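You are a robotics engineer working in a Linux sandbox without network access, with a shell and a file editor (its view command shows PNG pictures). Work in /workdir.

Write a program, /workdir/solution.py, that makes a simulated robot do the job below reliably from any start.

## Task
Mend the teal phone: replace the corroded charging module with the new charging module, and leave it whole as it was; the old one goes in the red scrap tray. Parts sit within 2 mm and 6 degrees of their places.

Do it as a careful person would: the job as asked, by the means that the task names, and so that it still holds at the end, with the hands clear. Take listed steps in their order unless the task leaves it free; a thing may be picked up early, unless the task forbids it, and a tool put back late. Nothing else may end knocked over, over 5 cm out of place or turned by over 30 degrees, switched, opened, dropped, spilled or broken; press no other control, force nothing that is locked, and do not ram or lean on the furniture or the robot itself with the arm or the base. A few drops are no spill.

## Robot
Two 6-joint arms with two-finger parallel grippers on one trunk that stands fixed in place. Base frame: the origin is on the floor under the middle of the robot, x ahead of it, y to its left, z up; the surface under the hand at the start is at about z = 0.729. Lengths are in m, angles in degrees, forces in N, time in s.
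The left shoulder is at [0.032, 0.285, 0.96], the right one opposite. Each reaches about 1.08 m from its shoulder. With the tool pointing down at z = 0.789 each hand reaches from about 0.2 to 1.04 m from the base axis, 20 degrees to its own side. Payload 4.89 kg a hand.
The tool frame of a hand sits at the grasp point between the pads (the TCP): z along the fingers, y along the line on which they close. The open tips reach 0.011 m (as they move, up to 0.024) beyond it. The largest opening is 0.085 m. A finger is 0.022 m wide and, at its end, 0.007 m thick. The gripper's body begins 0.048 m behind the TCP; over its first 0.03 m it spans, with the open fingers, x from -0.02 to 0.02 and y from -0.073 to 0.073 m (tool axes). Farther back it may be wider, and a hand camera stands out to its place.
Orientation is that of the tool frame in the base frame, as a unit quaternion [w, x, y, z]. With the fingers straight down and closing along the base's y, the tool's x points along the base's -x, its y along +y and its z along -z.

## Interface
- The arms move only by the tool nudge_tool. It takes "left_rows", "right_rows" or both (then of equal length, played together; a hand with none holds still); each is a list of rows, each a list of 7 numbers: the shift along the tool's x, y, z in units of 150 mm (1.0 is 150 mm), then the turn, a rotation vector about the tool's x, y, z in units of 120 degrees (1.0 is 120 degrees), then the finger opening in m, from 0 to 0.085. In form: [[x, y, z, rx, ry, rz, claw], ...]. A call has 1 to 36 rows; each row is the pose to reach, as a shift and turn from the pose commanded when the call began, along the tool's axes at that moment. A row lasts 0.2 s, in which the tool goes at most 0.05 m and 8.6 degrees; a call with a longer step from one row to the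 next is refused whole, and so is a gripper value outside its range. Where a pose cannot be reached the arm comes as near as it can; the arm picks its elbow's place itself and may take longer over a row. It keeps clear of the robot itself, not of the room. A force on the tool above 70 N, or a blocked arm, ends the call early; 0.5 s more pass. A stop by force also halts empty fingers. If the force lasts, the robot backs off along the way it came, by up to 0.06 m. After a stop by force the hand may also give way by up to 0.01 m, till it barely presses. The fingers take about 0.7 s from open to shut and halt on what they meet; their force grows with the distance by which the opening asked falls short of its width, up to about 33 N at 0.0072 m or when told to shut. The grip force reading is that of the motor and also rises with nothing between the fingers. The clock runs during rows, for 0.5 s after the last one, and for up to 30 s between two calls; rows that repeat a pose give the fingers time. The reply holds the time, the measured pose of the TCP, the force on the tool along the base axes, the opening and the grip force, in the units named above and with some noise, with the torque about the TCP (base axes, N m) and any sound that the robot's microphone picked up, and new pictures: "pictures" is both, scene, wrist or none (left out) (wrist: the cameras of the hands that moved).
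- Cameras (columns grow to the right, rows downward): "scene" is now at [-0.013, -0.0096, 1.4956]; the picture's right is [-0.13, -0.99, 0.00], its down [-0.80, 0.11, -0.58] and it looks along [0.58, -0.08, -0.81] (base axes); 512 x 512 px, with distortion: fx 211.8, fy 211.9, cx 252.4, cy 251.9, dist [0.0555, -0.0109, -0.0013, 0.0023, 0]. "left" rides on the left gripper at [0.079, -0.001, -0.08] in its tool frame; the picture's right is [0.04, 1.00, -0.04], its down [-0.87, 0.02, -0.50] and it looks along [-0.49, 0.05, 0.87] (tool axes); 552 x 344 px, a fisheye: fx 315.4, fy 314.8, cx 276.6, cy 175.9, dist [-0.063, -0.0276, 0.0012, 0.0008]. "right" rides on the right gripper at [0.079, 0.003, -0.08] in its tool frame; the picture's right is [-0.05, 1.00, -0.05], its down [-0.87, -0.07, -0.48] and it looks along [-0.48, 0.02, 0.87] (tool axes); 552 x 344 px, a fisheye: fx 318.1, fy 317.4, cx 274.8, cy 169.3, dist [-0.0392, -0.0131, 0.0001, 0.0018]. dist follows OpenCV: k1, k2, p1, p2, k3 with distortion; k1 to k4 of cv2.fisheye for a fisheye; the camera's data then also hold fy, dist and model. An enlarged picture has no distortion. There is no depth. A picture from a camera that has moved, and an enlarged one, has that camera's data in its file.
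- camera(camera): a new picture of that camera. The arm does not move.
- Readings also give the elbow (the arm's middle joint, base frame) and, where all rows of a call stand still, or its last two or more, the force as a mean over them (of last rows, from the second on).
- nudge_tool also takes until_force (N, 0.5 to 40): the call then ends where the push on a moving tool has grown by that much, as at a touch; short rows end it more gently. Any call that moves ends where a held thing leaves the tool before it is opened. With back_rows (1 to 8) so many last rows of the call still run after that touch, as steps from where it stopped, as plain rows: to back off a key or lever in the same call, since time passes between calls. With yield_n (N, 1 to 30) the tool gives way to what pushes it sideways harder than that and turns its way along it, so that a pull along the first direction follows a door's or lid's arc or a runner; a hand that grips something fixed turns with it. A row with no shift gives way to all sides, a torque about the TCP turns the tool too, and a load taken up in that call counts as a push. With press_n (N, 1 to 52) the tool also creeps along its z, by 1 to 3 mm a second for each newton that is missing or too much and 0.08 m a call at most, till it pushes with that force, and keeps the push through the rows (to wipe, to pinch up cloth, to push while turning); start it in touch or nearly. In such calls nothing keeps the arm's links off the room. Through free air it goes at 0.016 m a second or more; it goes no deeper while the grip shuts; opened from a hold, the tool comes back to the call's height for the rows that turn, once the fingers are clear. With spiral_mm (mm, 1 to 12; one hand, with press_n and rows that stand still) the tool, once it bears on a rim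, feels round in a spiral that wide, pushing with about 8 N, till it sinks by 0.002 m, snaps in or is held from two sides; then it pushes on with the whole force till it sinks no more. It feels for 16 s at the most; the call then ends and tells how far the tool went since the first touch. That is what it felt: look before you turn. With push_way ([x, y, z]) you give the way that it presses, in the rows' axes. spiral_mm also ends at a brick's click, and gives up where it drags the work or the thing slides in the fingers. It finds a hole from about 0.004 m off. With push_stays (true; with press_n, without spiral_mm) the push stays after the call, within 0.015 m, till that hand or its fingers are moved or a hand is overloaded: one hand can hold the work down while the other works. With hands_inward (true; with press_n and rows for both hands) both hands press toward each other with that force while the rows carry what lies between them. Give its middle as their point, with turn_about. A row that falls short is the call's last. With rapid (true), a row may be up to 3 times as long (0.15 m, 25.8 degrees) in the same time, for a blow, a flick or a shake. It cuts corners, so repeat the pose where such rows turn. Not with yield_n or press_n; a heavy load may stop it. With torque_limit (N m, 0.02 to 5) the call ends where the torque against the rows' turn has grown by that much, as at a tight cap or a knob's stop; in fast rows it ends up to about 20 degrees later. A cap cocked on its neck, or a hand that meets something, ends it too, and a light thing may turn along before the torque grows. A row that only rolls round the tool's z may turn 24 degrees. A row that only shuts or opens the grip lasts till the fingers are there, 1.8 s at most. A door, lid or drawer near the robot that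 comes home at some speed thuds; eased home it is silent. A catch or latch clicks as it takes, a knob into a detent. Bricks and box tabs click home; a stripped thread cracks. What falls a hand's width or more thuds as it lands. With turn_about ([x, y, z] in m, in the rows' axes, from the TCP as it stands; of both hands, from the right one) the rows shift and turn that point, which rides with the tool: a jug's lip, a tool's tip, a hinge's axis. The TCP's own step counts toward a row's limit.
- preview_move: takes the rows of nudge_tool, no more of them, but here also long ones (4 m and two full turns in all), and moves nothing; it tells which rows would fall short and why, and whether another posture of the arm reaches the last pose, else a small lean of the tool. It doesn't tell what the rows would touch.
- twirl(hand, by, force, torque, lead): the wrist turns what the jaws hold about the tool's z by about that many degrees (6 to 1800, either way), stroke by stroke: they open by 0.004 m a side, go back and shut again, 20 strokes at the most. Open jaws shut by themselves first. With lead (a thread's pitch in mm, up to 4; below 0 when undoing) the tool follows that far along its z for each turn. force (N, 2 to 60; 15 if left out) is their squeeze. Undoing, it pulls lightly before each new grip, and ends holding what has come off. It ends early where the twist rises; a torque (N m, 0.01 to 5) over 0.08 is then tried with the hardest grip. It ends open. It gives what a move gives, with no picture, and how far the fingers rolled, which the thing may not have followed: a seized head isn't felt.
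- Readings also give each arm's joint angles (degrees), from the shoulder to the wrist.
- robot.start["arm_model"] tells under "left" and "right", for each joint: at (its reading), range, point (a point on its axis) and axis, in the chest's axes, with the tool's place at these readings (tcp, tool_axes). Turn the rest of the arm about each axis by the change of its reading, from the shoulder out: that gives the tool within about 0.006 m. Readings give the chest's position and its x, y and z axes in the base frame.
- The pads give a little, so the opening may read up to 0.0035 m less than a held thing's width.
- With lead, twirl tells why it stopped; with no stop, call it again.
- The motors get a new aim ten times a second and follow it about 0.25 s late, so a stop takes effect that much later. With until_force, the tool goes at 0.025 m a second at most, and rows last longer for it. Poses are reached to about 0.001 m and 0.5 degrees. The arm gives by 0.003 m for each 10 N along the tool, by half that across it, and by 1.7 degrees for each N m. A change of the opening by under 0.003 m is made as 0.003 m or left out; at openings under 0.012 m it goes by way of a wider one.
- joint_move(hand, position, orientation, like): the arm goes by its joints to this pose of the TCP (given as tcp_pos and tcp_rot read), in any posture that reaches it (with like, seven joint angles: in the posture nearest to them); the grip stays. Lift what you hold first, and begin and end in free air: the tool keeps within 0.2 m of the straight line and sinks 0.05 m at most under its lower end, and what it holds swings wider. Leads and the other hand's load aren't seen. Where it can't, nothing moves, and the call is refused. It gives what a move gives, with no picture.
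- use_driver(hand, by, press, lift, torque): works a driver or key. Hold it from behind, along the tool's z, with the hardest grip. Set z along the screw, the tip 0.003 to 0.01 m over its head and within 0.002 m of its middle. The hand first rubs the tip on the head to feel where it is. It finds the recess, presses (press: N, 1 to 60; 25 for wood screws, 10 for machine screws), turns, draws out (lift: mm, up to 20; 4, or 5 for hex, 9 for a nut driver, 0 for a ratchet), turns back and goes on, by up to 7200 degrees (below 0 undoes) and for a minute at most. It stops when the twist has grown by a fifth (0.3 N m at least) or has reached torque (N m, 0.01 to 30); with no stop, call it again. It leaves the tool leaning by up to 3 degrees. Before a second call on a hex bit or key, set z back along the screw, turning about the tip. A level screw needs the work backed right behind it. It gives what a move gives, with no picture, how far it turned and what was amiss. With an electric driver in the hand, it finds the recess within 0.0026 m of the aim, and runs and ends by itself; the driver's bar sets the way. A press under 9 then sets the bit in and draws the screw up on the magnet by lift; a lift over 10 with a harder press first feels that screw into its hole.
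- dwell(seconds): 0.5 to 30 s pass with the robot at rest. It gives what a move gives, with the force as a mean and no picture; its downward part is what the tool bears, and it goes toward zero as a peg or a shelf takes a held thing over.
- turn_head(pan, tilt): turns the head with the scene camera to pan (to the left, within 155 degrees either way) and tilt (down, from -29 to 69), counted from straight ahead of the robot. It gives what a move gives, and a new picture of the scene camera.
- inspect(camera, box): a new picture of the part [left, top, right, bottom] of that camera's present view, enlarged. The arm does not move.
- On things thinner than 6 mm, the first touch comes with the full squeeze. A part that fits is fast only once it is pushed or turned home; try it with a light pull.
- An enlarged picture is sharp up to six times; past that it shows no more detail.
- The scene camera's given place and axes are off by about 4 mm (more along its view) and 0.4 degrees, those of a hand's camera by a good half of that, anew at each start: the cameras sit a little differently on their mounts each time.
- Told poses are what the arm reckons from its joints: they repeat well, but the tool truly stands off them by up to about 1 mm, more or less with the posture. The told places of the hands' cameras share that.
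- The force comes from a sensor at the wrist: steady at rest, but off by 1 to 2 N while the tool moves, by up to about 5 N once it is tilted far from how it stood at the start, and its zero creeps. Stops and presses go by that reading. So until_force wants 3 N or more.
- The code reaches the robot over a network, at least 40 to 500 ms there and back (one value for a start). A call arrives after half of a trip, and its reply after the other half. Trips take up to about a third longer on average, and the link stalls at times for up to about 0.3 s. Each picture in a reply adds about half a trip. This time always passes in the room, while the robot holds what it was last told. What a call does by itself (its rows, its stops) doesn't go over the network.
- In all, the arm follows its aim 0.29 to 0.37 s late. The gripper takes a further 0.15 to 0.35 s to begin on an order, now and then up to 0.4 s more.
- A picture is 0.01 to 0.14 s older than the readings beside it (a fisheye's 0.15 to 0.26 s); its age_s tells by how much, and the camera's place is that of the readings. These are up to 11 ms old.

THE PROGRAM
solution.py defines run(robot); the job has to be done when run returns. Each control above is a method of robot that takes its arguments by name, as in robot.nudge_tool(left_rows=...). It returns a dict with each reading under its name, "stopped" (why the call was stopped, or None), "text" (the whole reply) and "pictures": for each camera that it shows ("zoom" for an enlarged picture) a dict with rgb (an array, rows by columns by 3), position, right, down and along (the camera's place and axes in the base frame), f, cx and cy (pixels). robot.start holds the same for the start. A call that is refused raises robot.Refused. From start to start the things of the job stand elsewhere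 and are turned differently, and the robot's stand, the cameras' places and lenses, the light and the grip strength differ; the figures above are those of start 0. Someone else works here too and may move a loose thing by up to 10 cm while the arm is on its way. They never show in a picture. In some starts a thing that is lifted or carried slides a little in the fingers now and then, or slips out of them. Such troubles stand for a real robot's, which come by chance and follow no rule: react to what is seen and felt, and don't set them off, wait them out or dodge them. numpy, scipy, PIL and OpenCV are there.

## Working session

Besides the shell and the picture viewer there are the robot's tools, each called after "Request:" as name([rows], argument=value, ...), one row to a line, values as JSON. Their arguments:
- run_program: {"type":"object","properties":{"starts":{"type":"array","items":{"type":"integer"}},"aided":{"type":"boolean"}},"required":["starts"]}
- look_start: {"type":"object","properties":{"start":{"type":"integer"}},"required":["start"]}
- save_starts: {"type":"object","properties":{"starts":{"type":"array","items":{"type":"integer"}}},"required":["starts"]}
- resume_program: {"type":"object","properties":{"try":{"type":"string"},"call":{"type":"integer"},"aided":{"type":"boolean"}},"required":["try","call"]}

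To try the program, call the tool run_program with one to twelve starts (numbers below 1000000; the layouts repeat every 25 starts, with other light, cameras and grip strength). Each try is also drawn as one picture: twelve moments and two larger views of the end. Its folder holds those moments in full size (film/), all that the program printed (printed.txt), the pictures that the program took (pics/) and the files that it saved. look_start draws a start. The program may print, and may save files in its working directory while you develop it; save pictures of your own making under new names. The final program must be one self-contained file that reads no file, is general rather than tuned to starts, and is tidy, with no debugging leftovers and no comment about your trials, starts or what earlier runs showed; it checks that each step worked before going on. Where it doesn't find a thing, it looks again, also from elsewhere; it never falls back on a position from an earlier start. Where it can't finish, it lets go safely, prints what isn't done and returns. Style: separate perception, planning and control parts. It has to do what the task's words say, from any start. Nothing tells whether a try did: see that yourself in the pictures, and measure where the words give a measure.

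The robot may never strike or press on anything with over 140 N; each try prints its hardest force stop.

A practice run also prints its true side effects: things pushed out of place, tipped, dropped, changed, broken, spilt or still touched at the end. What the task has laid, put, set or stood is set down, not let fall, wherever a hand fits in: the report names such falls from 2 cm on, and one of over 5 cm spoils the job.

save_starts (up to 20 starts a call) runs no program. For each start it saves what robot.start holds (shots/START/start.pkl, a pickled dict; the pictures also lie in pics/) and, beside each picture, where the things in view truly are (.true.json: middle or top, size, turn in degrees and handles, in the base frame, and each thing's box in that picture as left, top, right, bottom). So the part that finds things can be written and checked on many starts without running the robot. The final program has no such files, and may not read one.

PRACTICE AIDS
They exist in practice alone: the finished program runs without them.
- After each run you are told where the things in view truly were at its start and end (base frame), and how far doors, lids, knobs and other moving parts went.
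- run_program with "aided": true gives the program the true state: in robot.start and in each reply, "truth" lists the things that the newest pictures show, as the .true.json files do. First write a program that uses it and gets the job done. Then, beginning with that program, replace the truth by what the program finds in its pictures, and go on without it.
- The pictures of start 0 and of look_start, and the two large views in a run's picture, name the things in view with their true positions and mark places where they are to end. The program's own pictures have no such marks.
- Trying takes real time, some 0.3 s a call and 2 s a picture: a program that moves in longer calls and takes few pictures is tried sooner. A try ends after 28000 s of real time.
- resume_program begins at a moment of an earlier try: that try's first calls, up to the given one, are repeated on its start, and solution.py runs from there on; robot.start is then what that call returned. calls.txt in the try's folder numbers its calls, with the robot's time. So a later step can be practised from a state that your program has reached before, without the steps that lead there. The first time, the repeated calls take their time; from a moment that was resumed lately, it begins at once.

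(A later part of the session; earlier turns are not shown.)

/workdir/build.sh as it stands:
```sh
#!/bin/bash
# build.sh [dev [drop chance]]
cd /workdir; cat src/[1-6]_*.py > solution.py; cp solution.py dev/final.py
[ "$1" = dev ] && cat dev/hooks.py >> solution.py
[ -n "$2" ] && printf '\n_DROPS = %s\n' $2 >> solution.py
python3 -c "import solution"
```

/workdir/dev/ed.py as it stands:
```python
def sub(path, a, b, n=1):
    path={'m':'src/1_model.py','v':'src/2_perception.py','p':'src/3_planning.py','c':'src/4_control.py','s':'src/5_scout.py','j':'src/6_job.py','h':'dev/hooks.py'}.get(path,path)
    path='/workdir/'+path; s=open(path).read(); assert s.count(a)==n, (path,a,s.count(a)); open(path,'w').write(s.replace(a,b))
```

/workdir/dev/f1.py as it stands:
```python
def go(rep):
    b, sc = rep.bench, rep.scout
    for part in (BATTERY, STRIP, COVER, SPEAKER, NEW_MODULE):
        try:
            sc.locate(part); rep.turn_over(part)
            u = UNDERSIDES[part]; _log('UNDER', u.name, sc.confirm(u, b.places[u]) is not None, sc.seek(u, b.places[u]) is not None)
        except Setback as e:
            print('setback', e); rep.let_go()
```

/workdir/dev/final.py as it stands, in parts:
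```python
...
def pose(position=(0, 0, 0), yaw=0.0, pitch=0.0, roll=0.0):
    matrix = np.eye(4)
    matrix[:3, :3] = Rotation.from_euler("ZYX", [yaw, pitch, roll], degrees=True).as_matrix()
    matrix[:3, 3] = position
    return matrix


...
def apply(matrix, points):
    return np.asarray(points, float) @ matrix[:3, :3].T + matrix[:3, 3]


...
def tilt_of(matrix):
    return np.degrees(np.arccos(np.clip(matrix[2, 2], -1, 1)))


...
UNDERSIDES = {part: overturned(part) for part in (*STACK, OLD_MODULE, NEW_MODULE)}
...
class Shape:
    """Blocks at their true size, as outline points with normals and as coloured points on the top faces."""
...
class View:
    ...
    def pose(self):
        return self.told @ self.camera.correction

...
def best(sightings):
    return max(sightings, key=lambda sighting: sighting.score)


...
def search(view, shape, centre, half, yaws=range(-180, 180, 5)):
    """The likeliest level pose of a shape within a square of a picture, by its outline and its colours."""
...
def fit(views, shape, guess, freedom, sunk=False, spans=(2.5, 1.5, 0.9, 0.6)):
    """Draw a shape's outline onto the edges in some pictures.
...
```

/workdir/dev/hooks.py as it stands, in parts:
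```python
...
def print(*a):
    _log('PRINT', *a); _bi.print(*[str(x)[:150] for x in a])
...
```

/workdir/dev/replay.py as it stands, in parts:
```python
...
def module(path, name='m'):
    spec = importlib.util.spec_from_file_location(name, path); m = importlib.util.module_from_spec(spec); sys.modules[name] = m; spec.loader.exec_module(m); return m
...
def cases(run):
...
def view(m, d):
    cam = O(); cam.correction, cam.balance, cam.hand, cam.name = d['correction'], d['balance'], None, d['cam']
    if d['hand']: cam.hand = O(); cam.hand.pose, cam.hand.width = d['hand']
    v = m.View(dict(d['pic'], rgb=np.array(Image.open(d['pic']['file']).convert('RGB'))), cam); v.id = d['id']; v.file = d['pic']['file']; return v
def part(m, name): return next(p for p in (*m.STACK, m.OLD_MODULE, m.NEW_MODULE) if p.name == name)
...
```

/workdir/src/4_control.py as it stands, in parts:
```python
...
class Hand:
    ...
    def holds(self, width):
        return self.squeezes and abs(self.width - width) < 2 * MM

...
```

View /tmp/o.png

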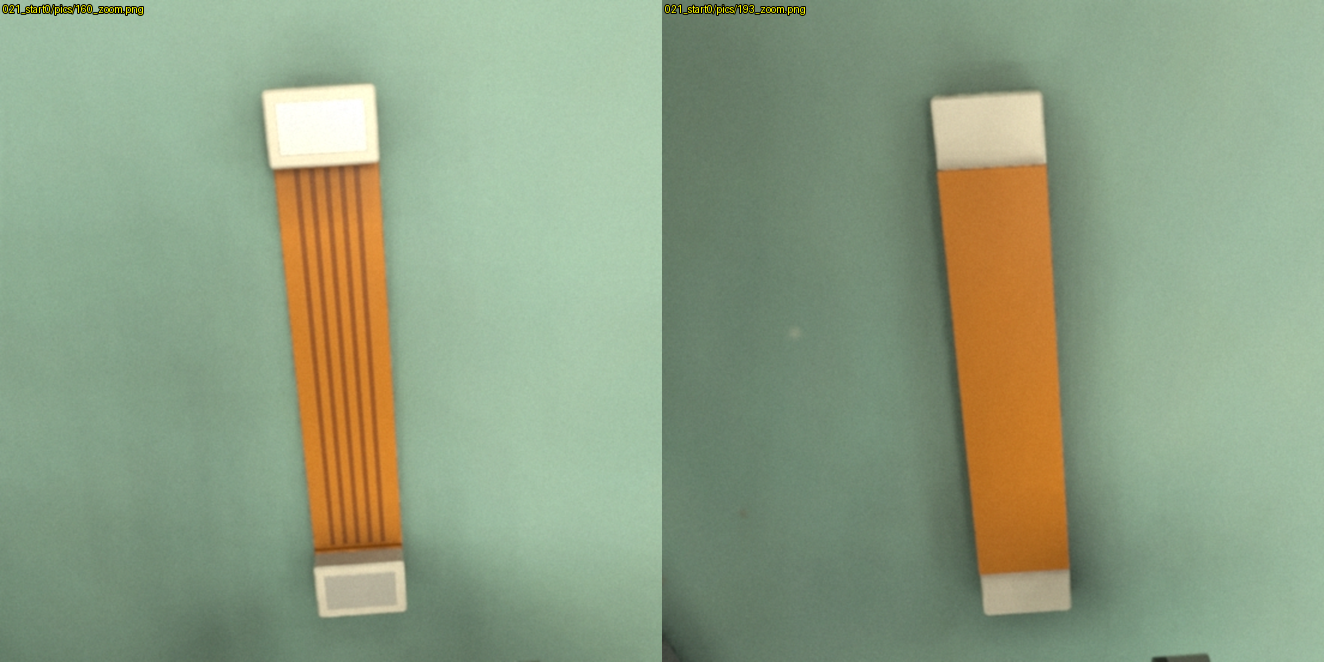

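```bash
cd /workdir && PYTHONPATH=dev python3 - <<'E'
from ed import sub
sub('m','thick=5.8, bevel=0.5','thick=7.45, bevel=0.5',2)
E
./build.sh; nproc; cat > dev/seeks.py <<'E'
import os; os.environ['OMP_NUM_THREADS']=os.environ['OPENBLAS_NUM_THREADS']='1'
import sys,time; sys.path.insert(0,'/workdir/dev')
from replay import *
from multiprocessing import Pool
m=module('/workdir/dev/final.py')
def err(sh,T,t):
    mid=m.apply(T,[(sh.points[:,0].max()+sh.points[:,0].min())/2,0,-sh.height/2]); return '%5.1fmm t%2.0f'%(np.linalg.norm(mid-t['centre'])*1000,m.tilt_of(T))
def lean(vs,sh,g,a=20,sunk=False):
    return m.best(m.fit(vs,sh,g@m.pose(pitch=p,roll=r),(6,6,10,10,10,6),sunk) for p,r in ((0,0),(a,0),(-a,0),(0,a),(0,-a)))
def one(a):
    S,two=a; c=S[0]; v=view(m,c['views'][0]); p=part(m,c['part']); sh=m.Shape(p.blocks,c['scale']); us=m.Shape(m.UNDERSIDES[p].blocks,c['scale']); t=(two or c)['truth']
    st=[m.search(v,sh,*s['args']).pose for s in S]
    a=m.best(m.fit([v],sh,s,(6,6,10,10,10,6)) for s in st); t0=time.time(); b=m.best(lean([v],sh,s) for s in st); b2=lean([v],sh,b.pose,10); t0=time.time()-t0
    u=m.best(lean([v],us,m.search(v,us,*s['args']).pose) for s in S)
    return '%s %3d %-8s tilt %3d | plain %.2f %s | lean %.2f %s | again %.2f %s | under %.2f %s | two %s'%(c['run'][1:3]+c['run'][-2:],v.id,c['part'][:8],t['tilt'],a.score,err(sh,a.pose,t),b.score,err(sh,b.pose,t),b2.score,err(sh,b2.pose,t),u.score,err(us,u.pose,t),'%.2f %s'%(two['score'],err(sh,two['pose'],t)) if two else '-')
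jobs=[]
for r in sys.argv[1:]:
    W={}; cs=cases(r)
    for c in cs:
        if c['kind']=='search' and 'recognise' in c['callers']: W.setdefault(c['views'][0]['id'],[]).append(c)
    n={}
    for i,S in W.items():
        t=S[0]['truth']
        if t and t['tilt']>90:
            n[0]=n.get(0,0)+1
            if n[0]>6: continue
        if t and not (S[0]['part']=='new module' and t['tilt']==0): jobs.append((S,next((c for c in cs if c['kind']=='fit' and len(c['views'])==2 and c['views'][0]['id']==i),None)))
with Pool(os.cpu_count()) as P:
    for l in P.imap(one,jobs): print(l,flush=True)
E
time python3 dev/seeks.py runs/020_start{26,27,28,31,32} > /tmp/seeks.txt; cat /tmp/seeks.txt
```

```text
2
2026  11 back cov tilt   6 | plain 0.50   8.2mm t 7 | lean 0.50  18.3mm t17 | again 0.48  17.1mm t19 | under 0.83   2.8mm t 4 | two 0.52   8.4mm t 6
2026  14 back cov tilt   6 | plain 0.96   0.8mm t 6 | lean 0.96   0.8mm t 6 | again 0.96   0.8mm t 6 | under 0.89   0.9mm t 6 | two 0.96   0.7mm t 6
2026  19 battery  tilt  16 | plain 0.93   0.9mm t16 | lean 0.93   0.9mm t16 | again 0.93   0.9mm t16 | under 0.54  15.7mm t11 | two 0.94   1.1mm t17
2026  24 speaker  tilt   4 | plain 0.89   0.3mm t 6 | lean 0.89   0.3mm t 6 | again 0.90   0.2mm t 6 | under 0.64  13.4mm t22 | two 0.91   0.4mm t 6
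2026  29 link str tilt   0 | plain 0.89   1.7mm t 1 | lean 0.89   1.7mm t 1 | again 0.89   1.9mm t 1 | under 0.81   2.8mm t 5 | two 0.94   0.8mm t 0
2026  34 corroded tilt   0 | plain 0.86   0.6mm t 1 | lean 0.86   0.6mm t 1 | again 0.92   3.4mm t 2 | under 0.78   4.5mm t12 | two 0.80   0.9mm t 2
2027  11 back cov tilt   1 | plain 0.53   8.2mm t 5 | lean 0.53   8.2mm t 5 | again 0.53   8.1mm t 5 | under 0.62  11.2mm t16 | two 0.48   8.2mm t10
2027  14 back cov tilt   1 | plain 0.96   1.0mm t 2 | lean 0.96   1.0mm t 2 | again 0.96   1.0mm t 1 | under 0.89   0.9mm t 2 | two 0.94   0.9mm t 1
2027  19 battery  tilt   0 | plain 0.88   0.4mm t 0 | lean 0.88   0.4mm t 0 | again 0.88   0.4mm t 0 | under 0.72  39.2mm t 1 | two 0.85   0.8mm t 0
2027  24 speaker  tilt   4 | plain 0.83   0.9mm t 4 | lean 0.84   0.5mm t 4 | again 0.83   1.1mm t 4 | under 0.74  16.1mm t19 | two 0.86   1.0mm t 6
2027  29 link str tilt  12 | plain 0.60   3.3mm t 8 | lean 0.80   3.2mm t10 | again 0.85   0.8mm t13 | under 0.90   1.2mm t15 | two 0.44   7.0mm t 4
2027  33 link str tilt  12 | plain 0.89   0.4mm t14 | lean 0.89   0.4mm t14 | again 0.89   0.4mm t14 | under 0.85   5.0mm t16 | two 0.89   1.1mm t13
2027  38 corroded tilt   0 | plain 0.81   1.3mm t 1 | lean 0.81   1.2mm t 1 | again 0.81   1.2mm t 1 | under 0.79   6.6mm t 4 | two 0.86   1.2mm t 1
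2027  58 link str tilt   0 | plain 0.56   9.8mm t 2 | lean 0.57   9.8mm t21 | again 0.60   9.7mm t23 | under 0.84   1.7mm t 6 | two 0.47   8.4mm t17
2027  62 link str tilt   0 | plain 0.99   1.0mm t 1 | lean 0.99   1.0mm t 1 | again 0.99   1.1mm t 1 | under 0.97   3.4mm t 8 | two 0.96   0.7mm t 0
2027  68 speaker  tilt   0 | plain 0.59 211.0mm t 7 | lean 0.63 217.8mm t 4 | again 0.60 215.9mm t 1 | under 0.89 215.2mm t 8 | two 0.56 209.5mm t 8
2027  71 speaker  tilt   0 | plain 0.64  61.1mm t 5 | lean 0.64  61.1mm t 5 | again 0.64  61.1mm t 5 | under 0.99  62.7mm t 3 | two 0.43  61.0mm t 6
2027  74 speaker  tilt   0 | plain 0.60 205.3mm t 1 | lean 0.65 204.2mm t18 | again 0.65 204.2mm t18 | under 0.93 205.7mm t28 | two 0.55 205.3mm t12
2027  77 speaker  tilt   0 | plain 0.64  60.9mm t 5 | lean 0.65  60.9mm t 5 | again 0.65  60.9mm t 5 | under 0.99  62.5mm t 2 | two 0.59  62.2mm t 1
2027  84 speaker  tilt   0 | plain 0.65 255.6mm t 2 | lean 0.65 255.6mm t 2 | again 0.65 255.6mm t 2 | under 0.84 256.1mm t 2 | two 0.35 255.6mm t 1
2027  87 speaker  tilt   0 | plain 0.39 361.6mm t 7 | lean 0.48 361.7mm t28 | again 0.48 361.7mm t28 | under 0.67 348.8mm t17 | two 0.37 361.7mm t11
2027  89 speaker  tilt   0 | plain 0.48 254.5mm t 2 | lean 0.50 254.3mm t20 | again 0.51 254.3mm t20 | under 0.58 267.8mm t 8 | two 0.32 254.5mm t 2
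2027  91 speaker  tilt   0 | plain 0.30 406.0mm t17 | lean 0.41 407.5mm t34 | again 0.40 407.3mm t34 | under 0.46 406.2mm t 3 | two 0.23 404.8mm t22
2027  94 speaker  tilt   0 | plain 0.59 210.1mm t 3 | lean 0.63 208.4mm t14 | again 0.63 208.5mm t14 | under 0.93 206.9mm t19 | two 0.57 210.4mm t 5
2027  97 speaker  tilt   0 | plain 0.64  60.9mm t 5 | lean 0.65  64.1mm t 8 | again 0.65  63.9mm t 7 | under 0.99  62.6mm t 3 | two 0.57  62.5mm t 1
2027 100 speaker  tilt   0 | plain 0.58 205.3mm t 1 | lean 0.65 204.2mm t18 | again 0.66 204.2mm t18 | under 0.94 219.1mm t11 | two 0.51 205.2mm t13
2027 103 speaker  tilt   0 | plain 0.63  60.8mm t 6 | lean 0.64  60.9mm t 5 | again 0.64  60.8mm t 5 | under 0.99  62.5mm t 1 | two 0.61  61.4mm t 4
2027 107 speaker  tilt 180 | plain 0.67   3.0mm t 7 | lean 0.67   3.0mm t 7 | again 0.67   3.2mm t 8 | under 0.99   0.5mm t 1 | two 0.48   3.3mm t 7
2027 110 speaker  tilt 180 | plain 0.62 238.1mm t 2 | lean 0.65 236.9mm t18 | again 0.65 236.8mm t18 | under 0.92 244.6mm t12 | two 0.57 239.3mm t11
2027 113 speaker  tilt 180 | plain 0.66 238.0mm t 2 | lean 0.66 238.0mm t 2 | again 0.66 238.0mm t 3 | under 0.93 239.2mm t12 | two 0.52 239.8mm t14
2027 117 speaker  tilt 180 | plain 0.63   2.7mm t 7 | lean 0.64   2.1mm t 8 | again 0.69   4.3mm t 3 | under 0.98   0.7mm t 2 | two 0.50   3.4mm t 7
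2027 123 speaker  tilt 180 | plain 0.67 312.1mm t 1 | lean 0.67 312.1mm t 1 | again 0.66 312.4mm t 2 | under 0.84 312.8mm t 3 | two 0.36 312.3mm t 1
2027 126 speaker  tilt 180 | plain 0.45 294.8mm t 4 | lean 0.50 240.9mm t28 | again 0.51 240.9mm t29 | under 0.68 247.2mm t17 | two 0.35 294.3mm t 4
2028  11 back cov tilt   4 | plain 0.32  40.2mm t 5 | lean 0.32  40.2mm t 5 | again 0.37  37.8mm t 6 | under 0.57  11.0mm t13 | two 0.26  39.9mm t 5
2028  14 back cov tilt   4 | plain 0.96   0.9mm t 5 | lean 0.96   0.9mm t 5 | again 0.96   0.9mm t 5 | under 0.66   7.9mm t 4 | two 0.63   0.7mm t 5
2028  19 battery  tilt 168 | plain 0.36   0.6mm t12 | lean 0.36   0.6mm t12 | again 0.36   0.6mm t12 | under 0.97   0.5mm t12 | two 0.38   0.5mm t12
2028  30 battery  tilt 168 | plain 0.38   0.7mm t11 | lean 0.38   0.7mm t11 | again 0.38   0.7mm t11 | under 0.99   0.7mm t11 | two 0.38   0.6mm t12
2028  32 battery  tilt 168 | plain 0.32 174.3mm t12 | lean 0.33 175.8mm t17 | again 0.33 175.8mm t16 | under 0.54 184.2mm t 7 | two 0.24 175.3mm t13
2028  34 battery  tilt 168 | plain 0.28 262.8mm t 6 | lean 0.28 262.8mm t 6 | again 0.30 262.9mm t 7 | under 0.31 263.0mm t 3 | two -
2028  36 battery  tilt 168 | plain 0.36   0.7mm t11 | lean 0.36   0.6mm t11 | again 0.36   0.7mm t11 | under 0.98   0.8mm t11 | two 0.37   0.6mm t12
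2028  47 battery  tilt 168 | plain 0.38   0.5mm t11 | lean 0.38   0.4mm t11 | again 0.38   0.4mm t12 | under 0.99   0.4mm t11 | two 0.38   0.4mm t12
2031  11 back cov tilt   0 | plain 0.67   1.0mm t 0 | lean 0.67   1.0mm t 0 | again 0.80   1.6mm t 0 | under 0.73   0.9mm t 1 | two 0.89   0.9mm t 0
2031  16 battery  tilt  10 | plain 0.77   1.2mm t10 | lean 0.77   1.2mm t10 | again 0.77   1.7mm t11 | under 0.45  13.1mm t 9 | two 0.80   1.5mm t10
2031  23 link str tilt   7 | plain 0.70   3.2mm t 2 | lean 0.70   3.2mm t 2 | again 0.71   3.4mm t 2 | under 0.81   4.2mm t10 | two 0.65   2.5mm t 3
2031  28 corroded tilt  18 | plain 0.71   1.4mm t17 | lean 0.71   1.6mm t17 | again 0.71   1.3mm t17 | under 0.73   5.8mm t 5 | two 0.83   1.0mm t17
2031  48 link str tilt  27 | plain 0.40  22.8mm t21 | lean 0.40  22.8mm t21 | again 0.37  22.9mm t22 | under 0.47  23.8mm t12 | two 0.28  23.6mm t19
2031  59 link str tilt  27 | plain 0.63   3.4mm t10 | lean 0.76   1.8mm t29 | again 0.91   1.2mm t27 | under 0.93   4.0mm t21 | two 0.40   2.3mm t 3
2031  61 link str tilt  27 | plain 0.79   1.0mm t23 | lean 0.81   0.8mm t26 | again 0.82   0.8mm t27 | under 0.92   2.1mm t23 | two 0.89   0.9mm t27
2031  67 speaker  tilt   0 | plain 0.98   2.3mm t 2 | lean 0.98   2.2mm t 2 | again 0.98   2.3mm t 2 | under 0.83   5.6mm t 3 | two 0.94   1.0mm t 0
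2031  76 back cov tilt   3 | plain 0.42  15.0mm t 2 | lean 0.42  15.0mm t 2 | again 0.46  14.9mm t 2 | under 0.57  12.0mm t 9 | two 0.44  14.9mm t 2
2031  81 back cov tilt   3 | plain 0.98   0.4mm t 3 | lean 0.98   0.3mm t 3 | again 0.98   0.4mm t 3 | under 0.91   0.4mm t 3 | two 0.97   0.6mm t 3
2031  84 back cov tilt   3 | plain 0.99   0.8mm t 3 | lean 0.99   0.8mm t 3 | again 0.99   0.8mm t 3 | under 0.93   0.8mm t 3 | two 0.98   0.7mm t 3
2032  11 back cov tilt   0 | plain 0.83   2.0mm t 1 | lean 0.86   1.9mm t 1 | again 0.83   1.9mm t 1 | under 0.72   3.6mm t 1 | two 0.75   1.4mm t 0
2032  16 battery  tilt   0 | plain 0.67   1.6mm t 0 | lean 0.69   1.6mm t 1 | again 0.67   1.6mm t 1 | under 0.64  42.7mm t12 | two 0.78   1.5mm t 0
2032  21 speaker  tilt  27 | plain 0.53  22.1mm t12 | lean 0.66  20.9mm t13 | again 0.68  15.7mm t14 | under 0.68  18.9mm t25 | two 0.28  22.0mm t14
2032  24 speaker  tilt  27 | plain 0.86   1.9mm t17 | lean 0.87   1.8mm t17 | again 0.87   1.3mm t22 | under 0.78   8.7mm t19 | two 0.76   2.6mm t20
2032  29 link str tilt   0 | plain 0.72   7.4mm t 3 | lean 0.72   7.4mm t 3 | again 0.72   7.0mm t 5 | under 0.74  10.2mm t 7 | two 0.70   1.3mm t 0
2032  35 corroded tilt  17 | plain 0.50  15.2mm t 3 | lean 0.50  15.2mm t 3 | again 0.52   6.8mm t 8 | under 0.54   6.9mm t10 | two 0.30  13.8mm t 8
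2032  46 corroded tilt  17 | plain 0.92   2.4mm t17 | lean 0.92   2.4mm t17 | again 0.91   2.2mm t17 | under 0.84   3.9mm t17 | two 0.88   1.4mm t18
2032  56 corroded tilt   0 | plain 0.90   2.5mm t 1 | lean 0.90   2.4mm t 1 | again 0.90   2.4mm t 1 | under 0.78   2.1mm t 1 | two 0.78   0.9mm t 4
2032  69 link str tilt   0 | plain 0.47  12.1mm t 3 | lean 0.55  10.6mm t12 | again 0.58  10.9mm t 5 | under 0.71  11.8mm t10 | two 0.48   9.4mm t 3
2032  73 link str tilt   0 | plain 0.96   2.6mm t 2 | lean 0.96   2.6mm t 2 | again 0.94   2.8mm t 2 | under 0.93   6.9mm t 9 | two 0.90   1.5mm t 0
2032  79 speaker  tilt   0 | plain 0.91   2.9mm t 1 | lean 0.91   2.9mm t 1 | again 0.91   2.7mm t 1 | under 0.76   3.3mm t11 | two 0.80   1.1mm t 1
2032  85 battery  tilt   0 | plain 0.24  39.4mm t 3 | lean 0.26  36.3mm t47 | again 0.32  36.4mm t48 | under 0.24  30.6mm t 8 | two -
2032  89 battery  tilt   0 | plain 0.94   1.5mm t 0 | lean 0.94   1.5mm t 0 | again 0.94   1.5mm t 0 | under 0.55   1.6mm t 1 | two 0.93   1.4mm t 0
2032  92 battery  tilt   0 | plain 0.91   0.7mm t 0 | lean 0.91   0.7mm t 1 | again 0.91   0.7mm t 1 | under 0.55   0.8mm t 1 | two 0.94   1.0mm t 0
2032  98 back cov tilt   9 | plain 0.37  62.0mm t 5 | lean 0.37  62.0mm t 5 | again 0.38  62.0mm t 5 | under 0.42  32.5mm t 8 | two 0.31  61.7mm t 5
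2032 101 back cov tilt   9 | plain 0.95   1.4mm t 8 | lean 0.95   1.4mm t 8 | again 0.95   1.4mm t 8 | under 0.89   1.5mm t 8 | two 0.95   1.3mm t 8
real	0m48.261s
user	1m34.062s
sys	0m0.364s
```

```bash
cd /workdir
python3 - <<'E'
s=open('/workdir/dev/seeks.py').read()
i=s.index("    a=m.best(m.fit([v]"); j=s.index("jobs=[]")
s=s[:i]+'''    if not two: return ''
    vs=[view(m,d) for d in two['views']]; out='%s %3d %-8s tilt %3d | two %.2f %s'%(c['run'][1:3]+c['run'][-2:],v.id,c['part'][:8],t['tilt'],two['score'],err(sh,two['pose'],t))
    for shape in (sh,us):
        b=m.best(lean([v],shape,m.search(v,shape,*s['args']).pose) for s in S); b=lean([v],shape,b.pose,10); b=lean(vs,shape,b.pose,10)
        cl=m.best(m.fit(vs[1:],shape,b.pose,(2,2,2,3,3,3),sunk) for sunk in (False,True))
        out+=' | %.2f %s close %.2f %s'%(b.score,err(shape,b.pose,t),cl.score,err(shape,cl.pose,t))
    return out
'''+s[j:]
open('/workdir/dev/seeks2.py','w').write(s)
E
python3 dev/seeks2.py runs/020_start{26,27,28,31,32} | sed 's/  */ /g; s/mm//g'
```

```text
2026 11 back cov tilt 6 | two 0.52 8.4 t 6 | 0.38 18.5 t20 close 0.48 19.3 t22 | 0.82 1.2 t 5 close 0.90 0.6 t 6
2026 14 back cov tilt 6 | two 0.96 0.7 t 6 | 0.96 0.7 t 6 close 0.98 0.6 t 6 | 0.91 0.7 t 6 close 0.92 0.7 t 6
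2026 19 battery tilt 16 | two 0.94 1.1 t17 | 0.94 1.1 t17 close 0.94 1.2 t16 | 0.64 1.0 t17 close 0.63 1.1 t17
2026 24 speaker tilt 4 | two 0.91 0.4 t 6 | 0.92 0.4 t 6 close 0.98 0.4 t 5 | 0.74 3.3 t 7 close 0.81 4.1 t 6
2026 29 link str tilt 0 | two 0.94 0.8 t 0 | 0.92 1.0 t 0 close 0.99 0.9 t 0 | 0.81 8.1 t 2 close 0.91 7.6 t 2
2026 34 corroded tilt 0 | two 0.80 0.9 t 2 | 0.82 1.8 t 1 close 0.93 1.0 t 0 | 0.66 3.1 t 6 close 0.82 2.1 t 7
2027 11 back cov tilt 1 | two 0.48 8.2 t10 | 0.53 6.0 t10 close 0.63 6.3 t 7 | 0.63 5.9 t11 close 0.82 5.8 t11
2027 14 back cov tilt 1 | two 0.94 0.9 t 1 | 0.95 0.9 t 2 close 0.98 0.8 t 1 | 0.90 0.9 t 2 close 0.92 0.8 t 1
2027 19 battery tilt 0 | two 0.85 0.8 t 0 | 0.82 0.8 t 0 close 0.95 0.3 t 0 | 0.55 39.4 t 3 close 0.57 39.7 t 5
2027 24 speaker tilt 4 | two 0.86 1.0 t 6 | 0.88 1.1 t 6 close 0.95 0.8 t 5 | 0.78 3.9 t 6 close 0.79 4.9 t 7
2027 29 link str tilt 12 | two 0.44 7.0 t 4 | 0.91 0.7 t12 close 0.99 0.6 t12 | 0.83 6.4 t13 close 0.91 6.2 t18
2027 33 link str tilt 12 | two 0.89 1.1 t13 | 0.95 0.6 t13 close 0.99 0.6 t12 | 0.85 1.2 t16 close 0.83 1.2 t16
2027 38 corroded tilt 0 | two 0.86 1.2 t 1 | 0.87 1.3 t 1 close 0.92 0.4 t 0 | 0.74 1.9 t 2 close 0.88 1.4 t 2
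2027 58 link str tilt 0 | two 0.47 8.4 t17 | 0.58 8.0 t14 close 0.58 8.2 t13 | 0.81 7.0 t 1 close 0.85 6.9 t 2
2027 62 link str tilt 0 | two 0.96 0.7 t 0 | 0.94 0.7 t 0 close 0.98 0.7 t 0 | 0.86 3.4 t 6 close 0.95 3.8 t 4
2027 68 speaker tilt 0 | two 0.56 209.5 t 8 | 0.62 217.6 t 3 close 0.61 217.5 t 0 | 0.86 204.8 t17 close 0.94 204.9 t17
2027 71 speaker tilt 0 | two 0.43 61.0 t 6 | 0.56 63.1 t 2 close 0.66 61.8 t 2 | 0.99 62.8 t 1 close 0.99 62.9 t 1
2027 74 speaker tilt 0 | two 0.55 205.3 t12 | 0.48 204.2 t15 close 0.58 203.3 t14 | 0.92 205.2 t25 close 0.95 205.1 t25
2027 77 speaker tilt 0 | two 0.59 62.2 t 1 | 0.60 62.3 t 1 close 0.66 61.0 t 4 | 0.98 62.0 t 0 close 0.99 62.4 t 0
2027 84 speaker tilt 0 | two 0.35 255.6 t 1 | 0.35 255.5 t 2 close 0.00 255.5 t 2 | 0.47 255.2 t 6 close 0.00 255.2 t 6
2027 87 speaker tilt 0 | two 0.37 361.7 t11 | 0.38 362.6 t42 close 0.50 362.6 t42 | 0.54 348.6 t17 close 0.62 348.6 t17
2027 89 speaker tilt 0 | two 0.32 254.5 t 2 | 0.34 254.3 t20 close 0.26 255.8 t17 | 0.59 266.6 t13 close 0.63 266.6 t13
2027 91 speaker tilt 0 | two 0.23 404.8 t22 | 0.32 406.7 t46 close 0.32 405.7 t45 | 0.34 400.6 t28 close 0.30 400.2 t28
2027 94 speaker tilt 0 | two 0.57 210.4 t 5 | 0.57 210.1 t 6 close 0.57 208.6 t 7 | 0.93 205.0 t16 close 0.92 205.1 t16
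2027 97 speaker tilt 0 | two 0.57 62.5 t 1 | 0.61 62.3 t 1 close 0.66 61.3 t 3 | 0.98 62.2 t 0 close 0.99 62.7 t 1
2027 100 speaker tilt 0 | two 0.51 205.2 t13 | 0.51 204.7 t 0 close 0.58 204.8 t 1 | 0.70 215.6 t21 close 0.93 215.6 t16
2027 103 speaker tilt 0 | two 0.61 61.4 t 4 | 0.61 61.4 t 3 close 0.63 61.1 t 4 | 0.95 60.8 t 3 close 0.95 61.1 t 2
2027 107 speaker tilt 180 | two 0.48 3.3 t 7 | 0.58 5.1 t 1 close 0.63 2.8 t 2 | 0.97 0.3 t 0 close 0.99 0.7 t 1
2027 110 speaker tilt 180 | two 0.57 239.3 t11 | 0.51 238.3 t13 close 0.63 237.2 t14 | 0.47 244.8 t11 close 0.00 244.8 t11
2027 113 speaker tilt 180 | two 0.52 239.8 t14 | 0.54 239.8 t14 close 0.60 240.3 t 5 | 0.68 236.4 t21 close 0.93 236.6 t16
2027 117 speaker tilt 180 | two 0.50 3.4 t 7 | 0.58 4.7 t 1 close 0.67 2.4 t 3 | 0.99 0.2 t 0 close 0.99 0.4 t 1
2027 123 speaker tilt 180 | two 0.36 312.3 t 1 | 0.37 312.4 t 2 close 0.00 312.4 t 2 | 0.47 312.0 t 2 close 0.00 312.0 t 2
2027 126 speaker tilt 180 | two 0.35 294.3 t 4 | 0.46 241.1 t35 close 0.45 241.1 t35 | 0.53 246.8 t30 close 0.61 246.9 t30
2028 11 back cov tilt 4 | two 0.26 39.9 t 5 | 0.39 37.7 t 5 close 0.45 37.6 t 4 | 0.57 15.3 t 9 close 0.52 15.0 t 8
2028 14 back cov tilt 4 | two 0.63 0.7 t 5 | 0.65 0.8 t 5 close 0.96 0.6 t 4 | 0.58 1.0 t 3 close 0.90 0.6 t 4
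2028 19 battery tilt 168 | two 0.38 0.5 t12 | 0.38 0.5 t11 close 0.38 0.7 t12 | 0.98 0.5 t11 close 0.97 0.7 t12
2028 30 battery tilt 168 | two 0.38 0.6 t12 | 0.38 0.6 t12 close 0.38 0.8 t12 | 0.98 0.6 t12 close 0.97 0.8 t12
2028 32 battery tilt 168 | two 0.24 175.3 t13 | 0.24 175.0 t14 close 0.24 174.8 t13 | 0.37 184.3 t 4 close 0.54 184.5 t 4

2028 36 battery tilt 168 | two 0.37 0.6 t12 | 0.37 0.7 t12 close 0.37 0.6 t12 | 0.97 0.6 t12 close 0.97 0.6 t12
2028 47 battery tilt 168 | two 0.38 0.4 t12 | 0.38 0.4 t12 close 0.38 0.6 t12 | 0.98 0.4 t12 close 0.97 0.6 t12
2031 11 back cov tilt 0 | two 0.89 0.9 t 0 | 0.85 0.9 t 0 close 0.95 0.9 t 0 | 0.80 0.8 t 0 close 0.90 0.9 t 0
2031 16 battery tilt 10 | two 0.80 1.5 t10 | 0.81 1.5 t10 close 0.91 1.5 t10 | 0.40 13.2 t 7 close 0.38 16.9 t 9
2031 23 link str tilt 7 | two 0.65 2.5 t 3 | 0.63 3.4 t 2 close 0.83 1.6 t 5 | 0.75 1.3 t13 close 0.88 4.4 t12
2031 28 corroded tilt 18 | two 0.83 1.0 t17 | 0.83 1.0 t17 close 0.97 0.4 t18 | 0.56 4.0 t 5 close 0.53 2.7 t 6
2031 48 link str tilt 27 | two 0.28 23.6 t19 | 0.35 21.4 t28 close 0.38 21.4 t28 | 0.50 20.9 t22 close 0.55 18.8 t22
2031 59 link str tilt 27 | two 0.40 2.3 t 3 | 0.72 0.9 t27 close 0.92 0.8 t27 | 0.59 1.8 t26 close 0.76 6.7 t25
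2031 61 link str tilt 27 | two 0.89 0.9 t27 | 0.87 0.9 t27 close 0.95 1.3 t26 | 0.75 3.1 t31 close 0.78 3.0 t31
2031 67 speaker tilt 0 | two 0.94 1.0 t 0 | 0.94 1.0 t 0 close 0.98 0.9 t 1 | 0.84 4.0 t 9 close 0.85 4.1 t 9
2031 76 back cov tilt 3 | two 0.44 14.9 t 2 | 0.43 14.9 t 2 close 0.51 14.9 t 2 | 0.93 0.8 t 3 close 0.92 0.8 t 3
2031 81 back cov tilt 3 | two 0.97 0.6 t 3 | 0.97 0.6 t 3 close 0.99 0.6 t 3 | 0.91 0.5 t 3 close 0.92 0.6 t 3
2031 84 back cov tilt 3 | two 0.98 0.7 t 3 | 0.98 0.7 t 3 close 0.99 0.6 t 3 | 0.92 0.7 t 3 close 0.92 0.6 t 3
2032 11 back cov tilt 0 | two 0.75 1.4 t 0 | 0.80 1.3 t 0 close 0.93 1.4 t 0 | 0.68 0.9 t 8 close 0.77 1.0 t 7
2032 16 battery tilt 0 | two 0.78 1.5 t 0 | 0.81 1.6 t 0 close 0.94 1.4 t 0 | 0.40 42.7 t12 close 0.74 43.7 t13
2032 21 speaker tilt 27 | two 0.28 22.0 t14 | 0.41 10.6 t18 close 0.09 10.6 t18 | 0.57 11.0 t54 close 0.68 11.0 t54
2032 24 speaker tilt 27 | two 0.76 2.6 t20 | 0.78 1.2 t24 close 0.98 1.1 t25 | 0.85 5.5 t48 close 0.86 4.6 t50
2032 29 link str tilt 0 | two 0.70 1.3 t 0 | 0.70 0.8 t 2 close 0.83 3.0 t 1 | 0.72 7.3 t10 close 0.92 6.6 t10
2032 35 corroded tilt 17 | two 0.30 13.8 t 8 | 0.59 2.0 t15 close 0.98 1.3 t18 | 0.43 4.7 t 7 close 0.32 4.4 t 7
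2032 46 corroded tilt 17 | two 0.88 1.4 t18 | 0.88 1.4 t18 close 0.97 1.2 t18 | 0.74 1.4 t18 close 0.78 1.0 t18
2032 56 corroded tilt 0 | two 0.78 0.9 t 4 | 0.87 0.9 t 0 close 0.85 2.4 t 1 | 0.61 1.2 t 4 close 0.74 5.1 t 4
2032 69 link str tilt 0 | two 0.48 9.4 t 3 | 0.49 9.4 t 2 close 0.49 8.6 t 3 | 0.85 7.3 t 6 close 0.93 4.1 t 5
2032 73 link str tilt 0 | two 0.90 1.5 t 0 | 0.89 1.7 t 0 close 0.88 2.4 t 2 | 0.89 8.8 t 8 close 0.88 8.5 t 7
2032 79 speaker tilt 0 | two 0.80 1.1 t 1 | 0.82 1.1 t 1 close 0.93 1.0 t 1 | 0.74 4.1 t11 close 0.81 3.6 t11

2032 89 battery tilt 0 | two 0.93 1.4 t 0 | 0.93 1.4 t 0 close 0.95 1.3 t 0 | 0.63 1.4 t 0 close 0.64 1.3 t 0
2032 92 battery tilt 0 | two 0.94 1.0 t 0 | 0.94 1.0 t 0 close 0.95 1.0 t 0 | 0.62 1.1 t 0 close 0.64 1.0 t 0
2032 98 back cov tilt 9 | two 0.31 61.7 t 5 | 0.32 62.4 t 3 close 0.28 62.6 t 2 | 0.45 34.1 t 9 close 0.55 34.6 t 9
2032 101 back cov tilt 9 | two 0.95 1.3 t 8 | 0.95 1.3 t 8 close 0.98 1.2 t 8 | 0.86 1.3 t 8 close 0.92 1.2 t 8
```

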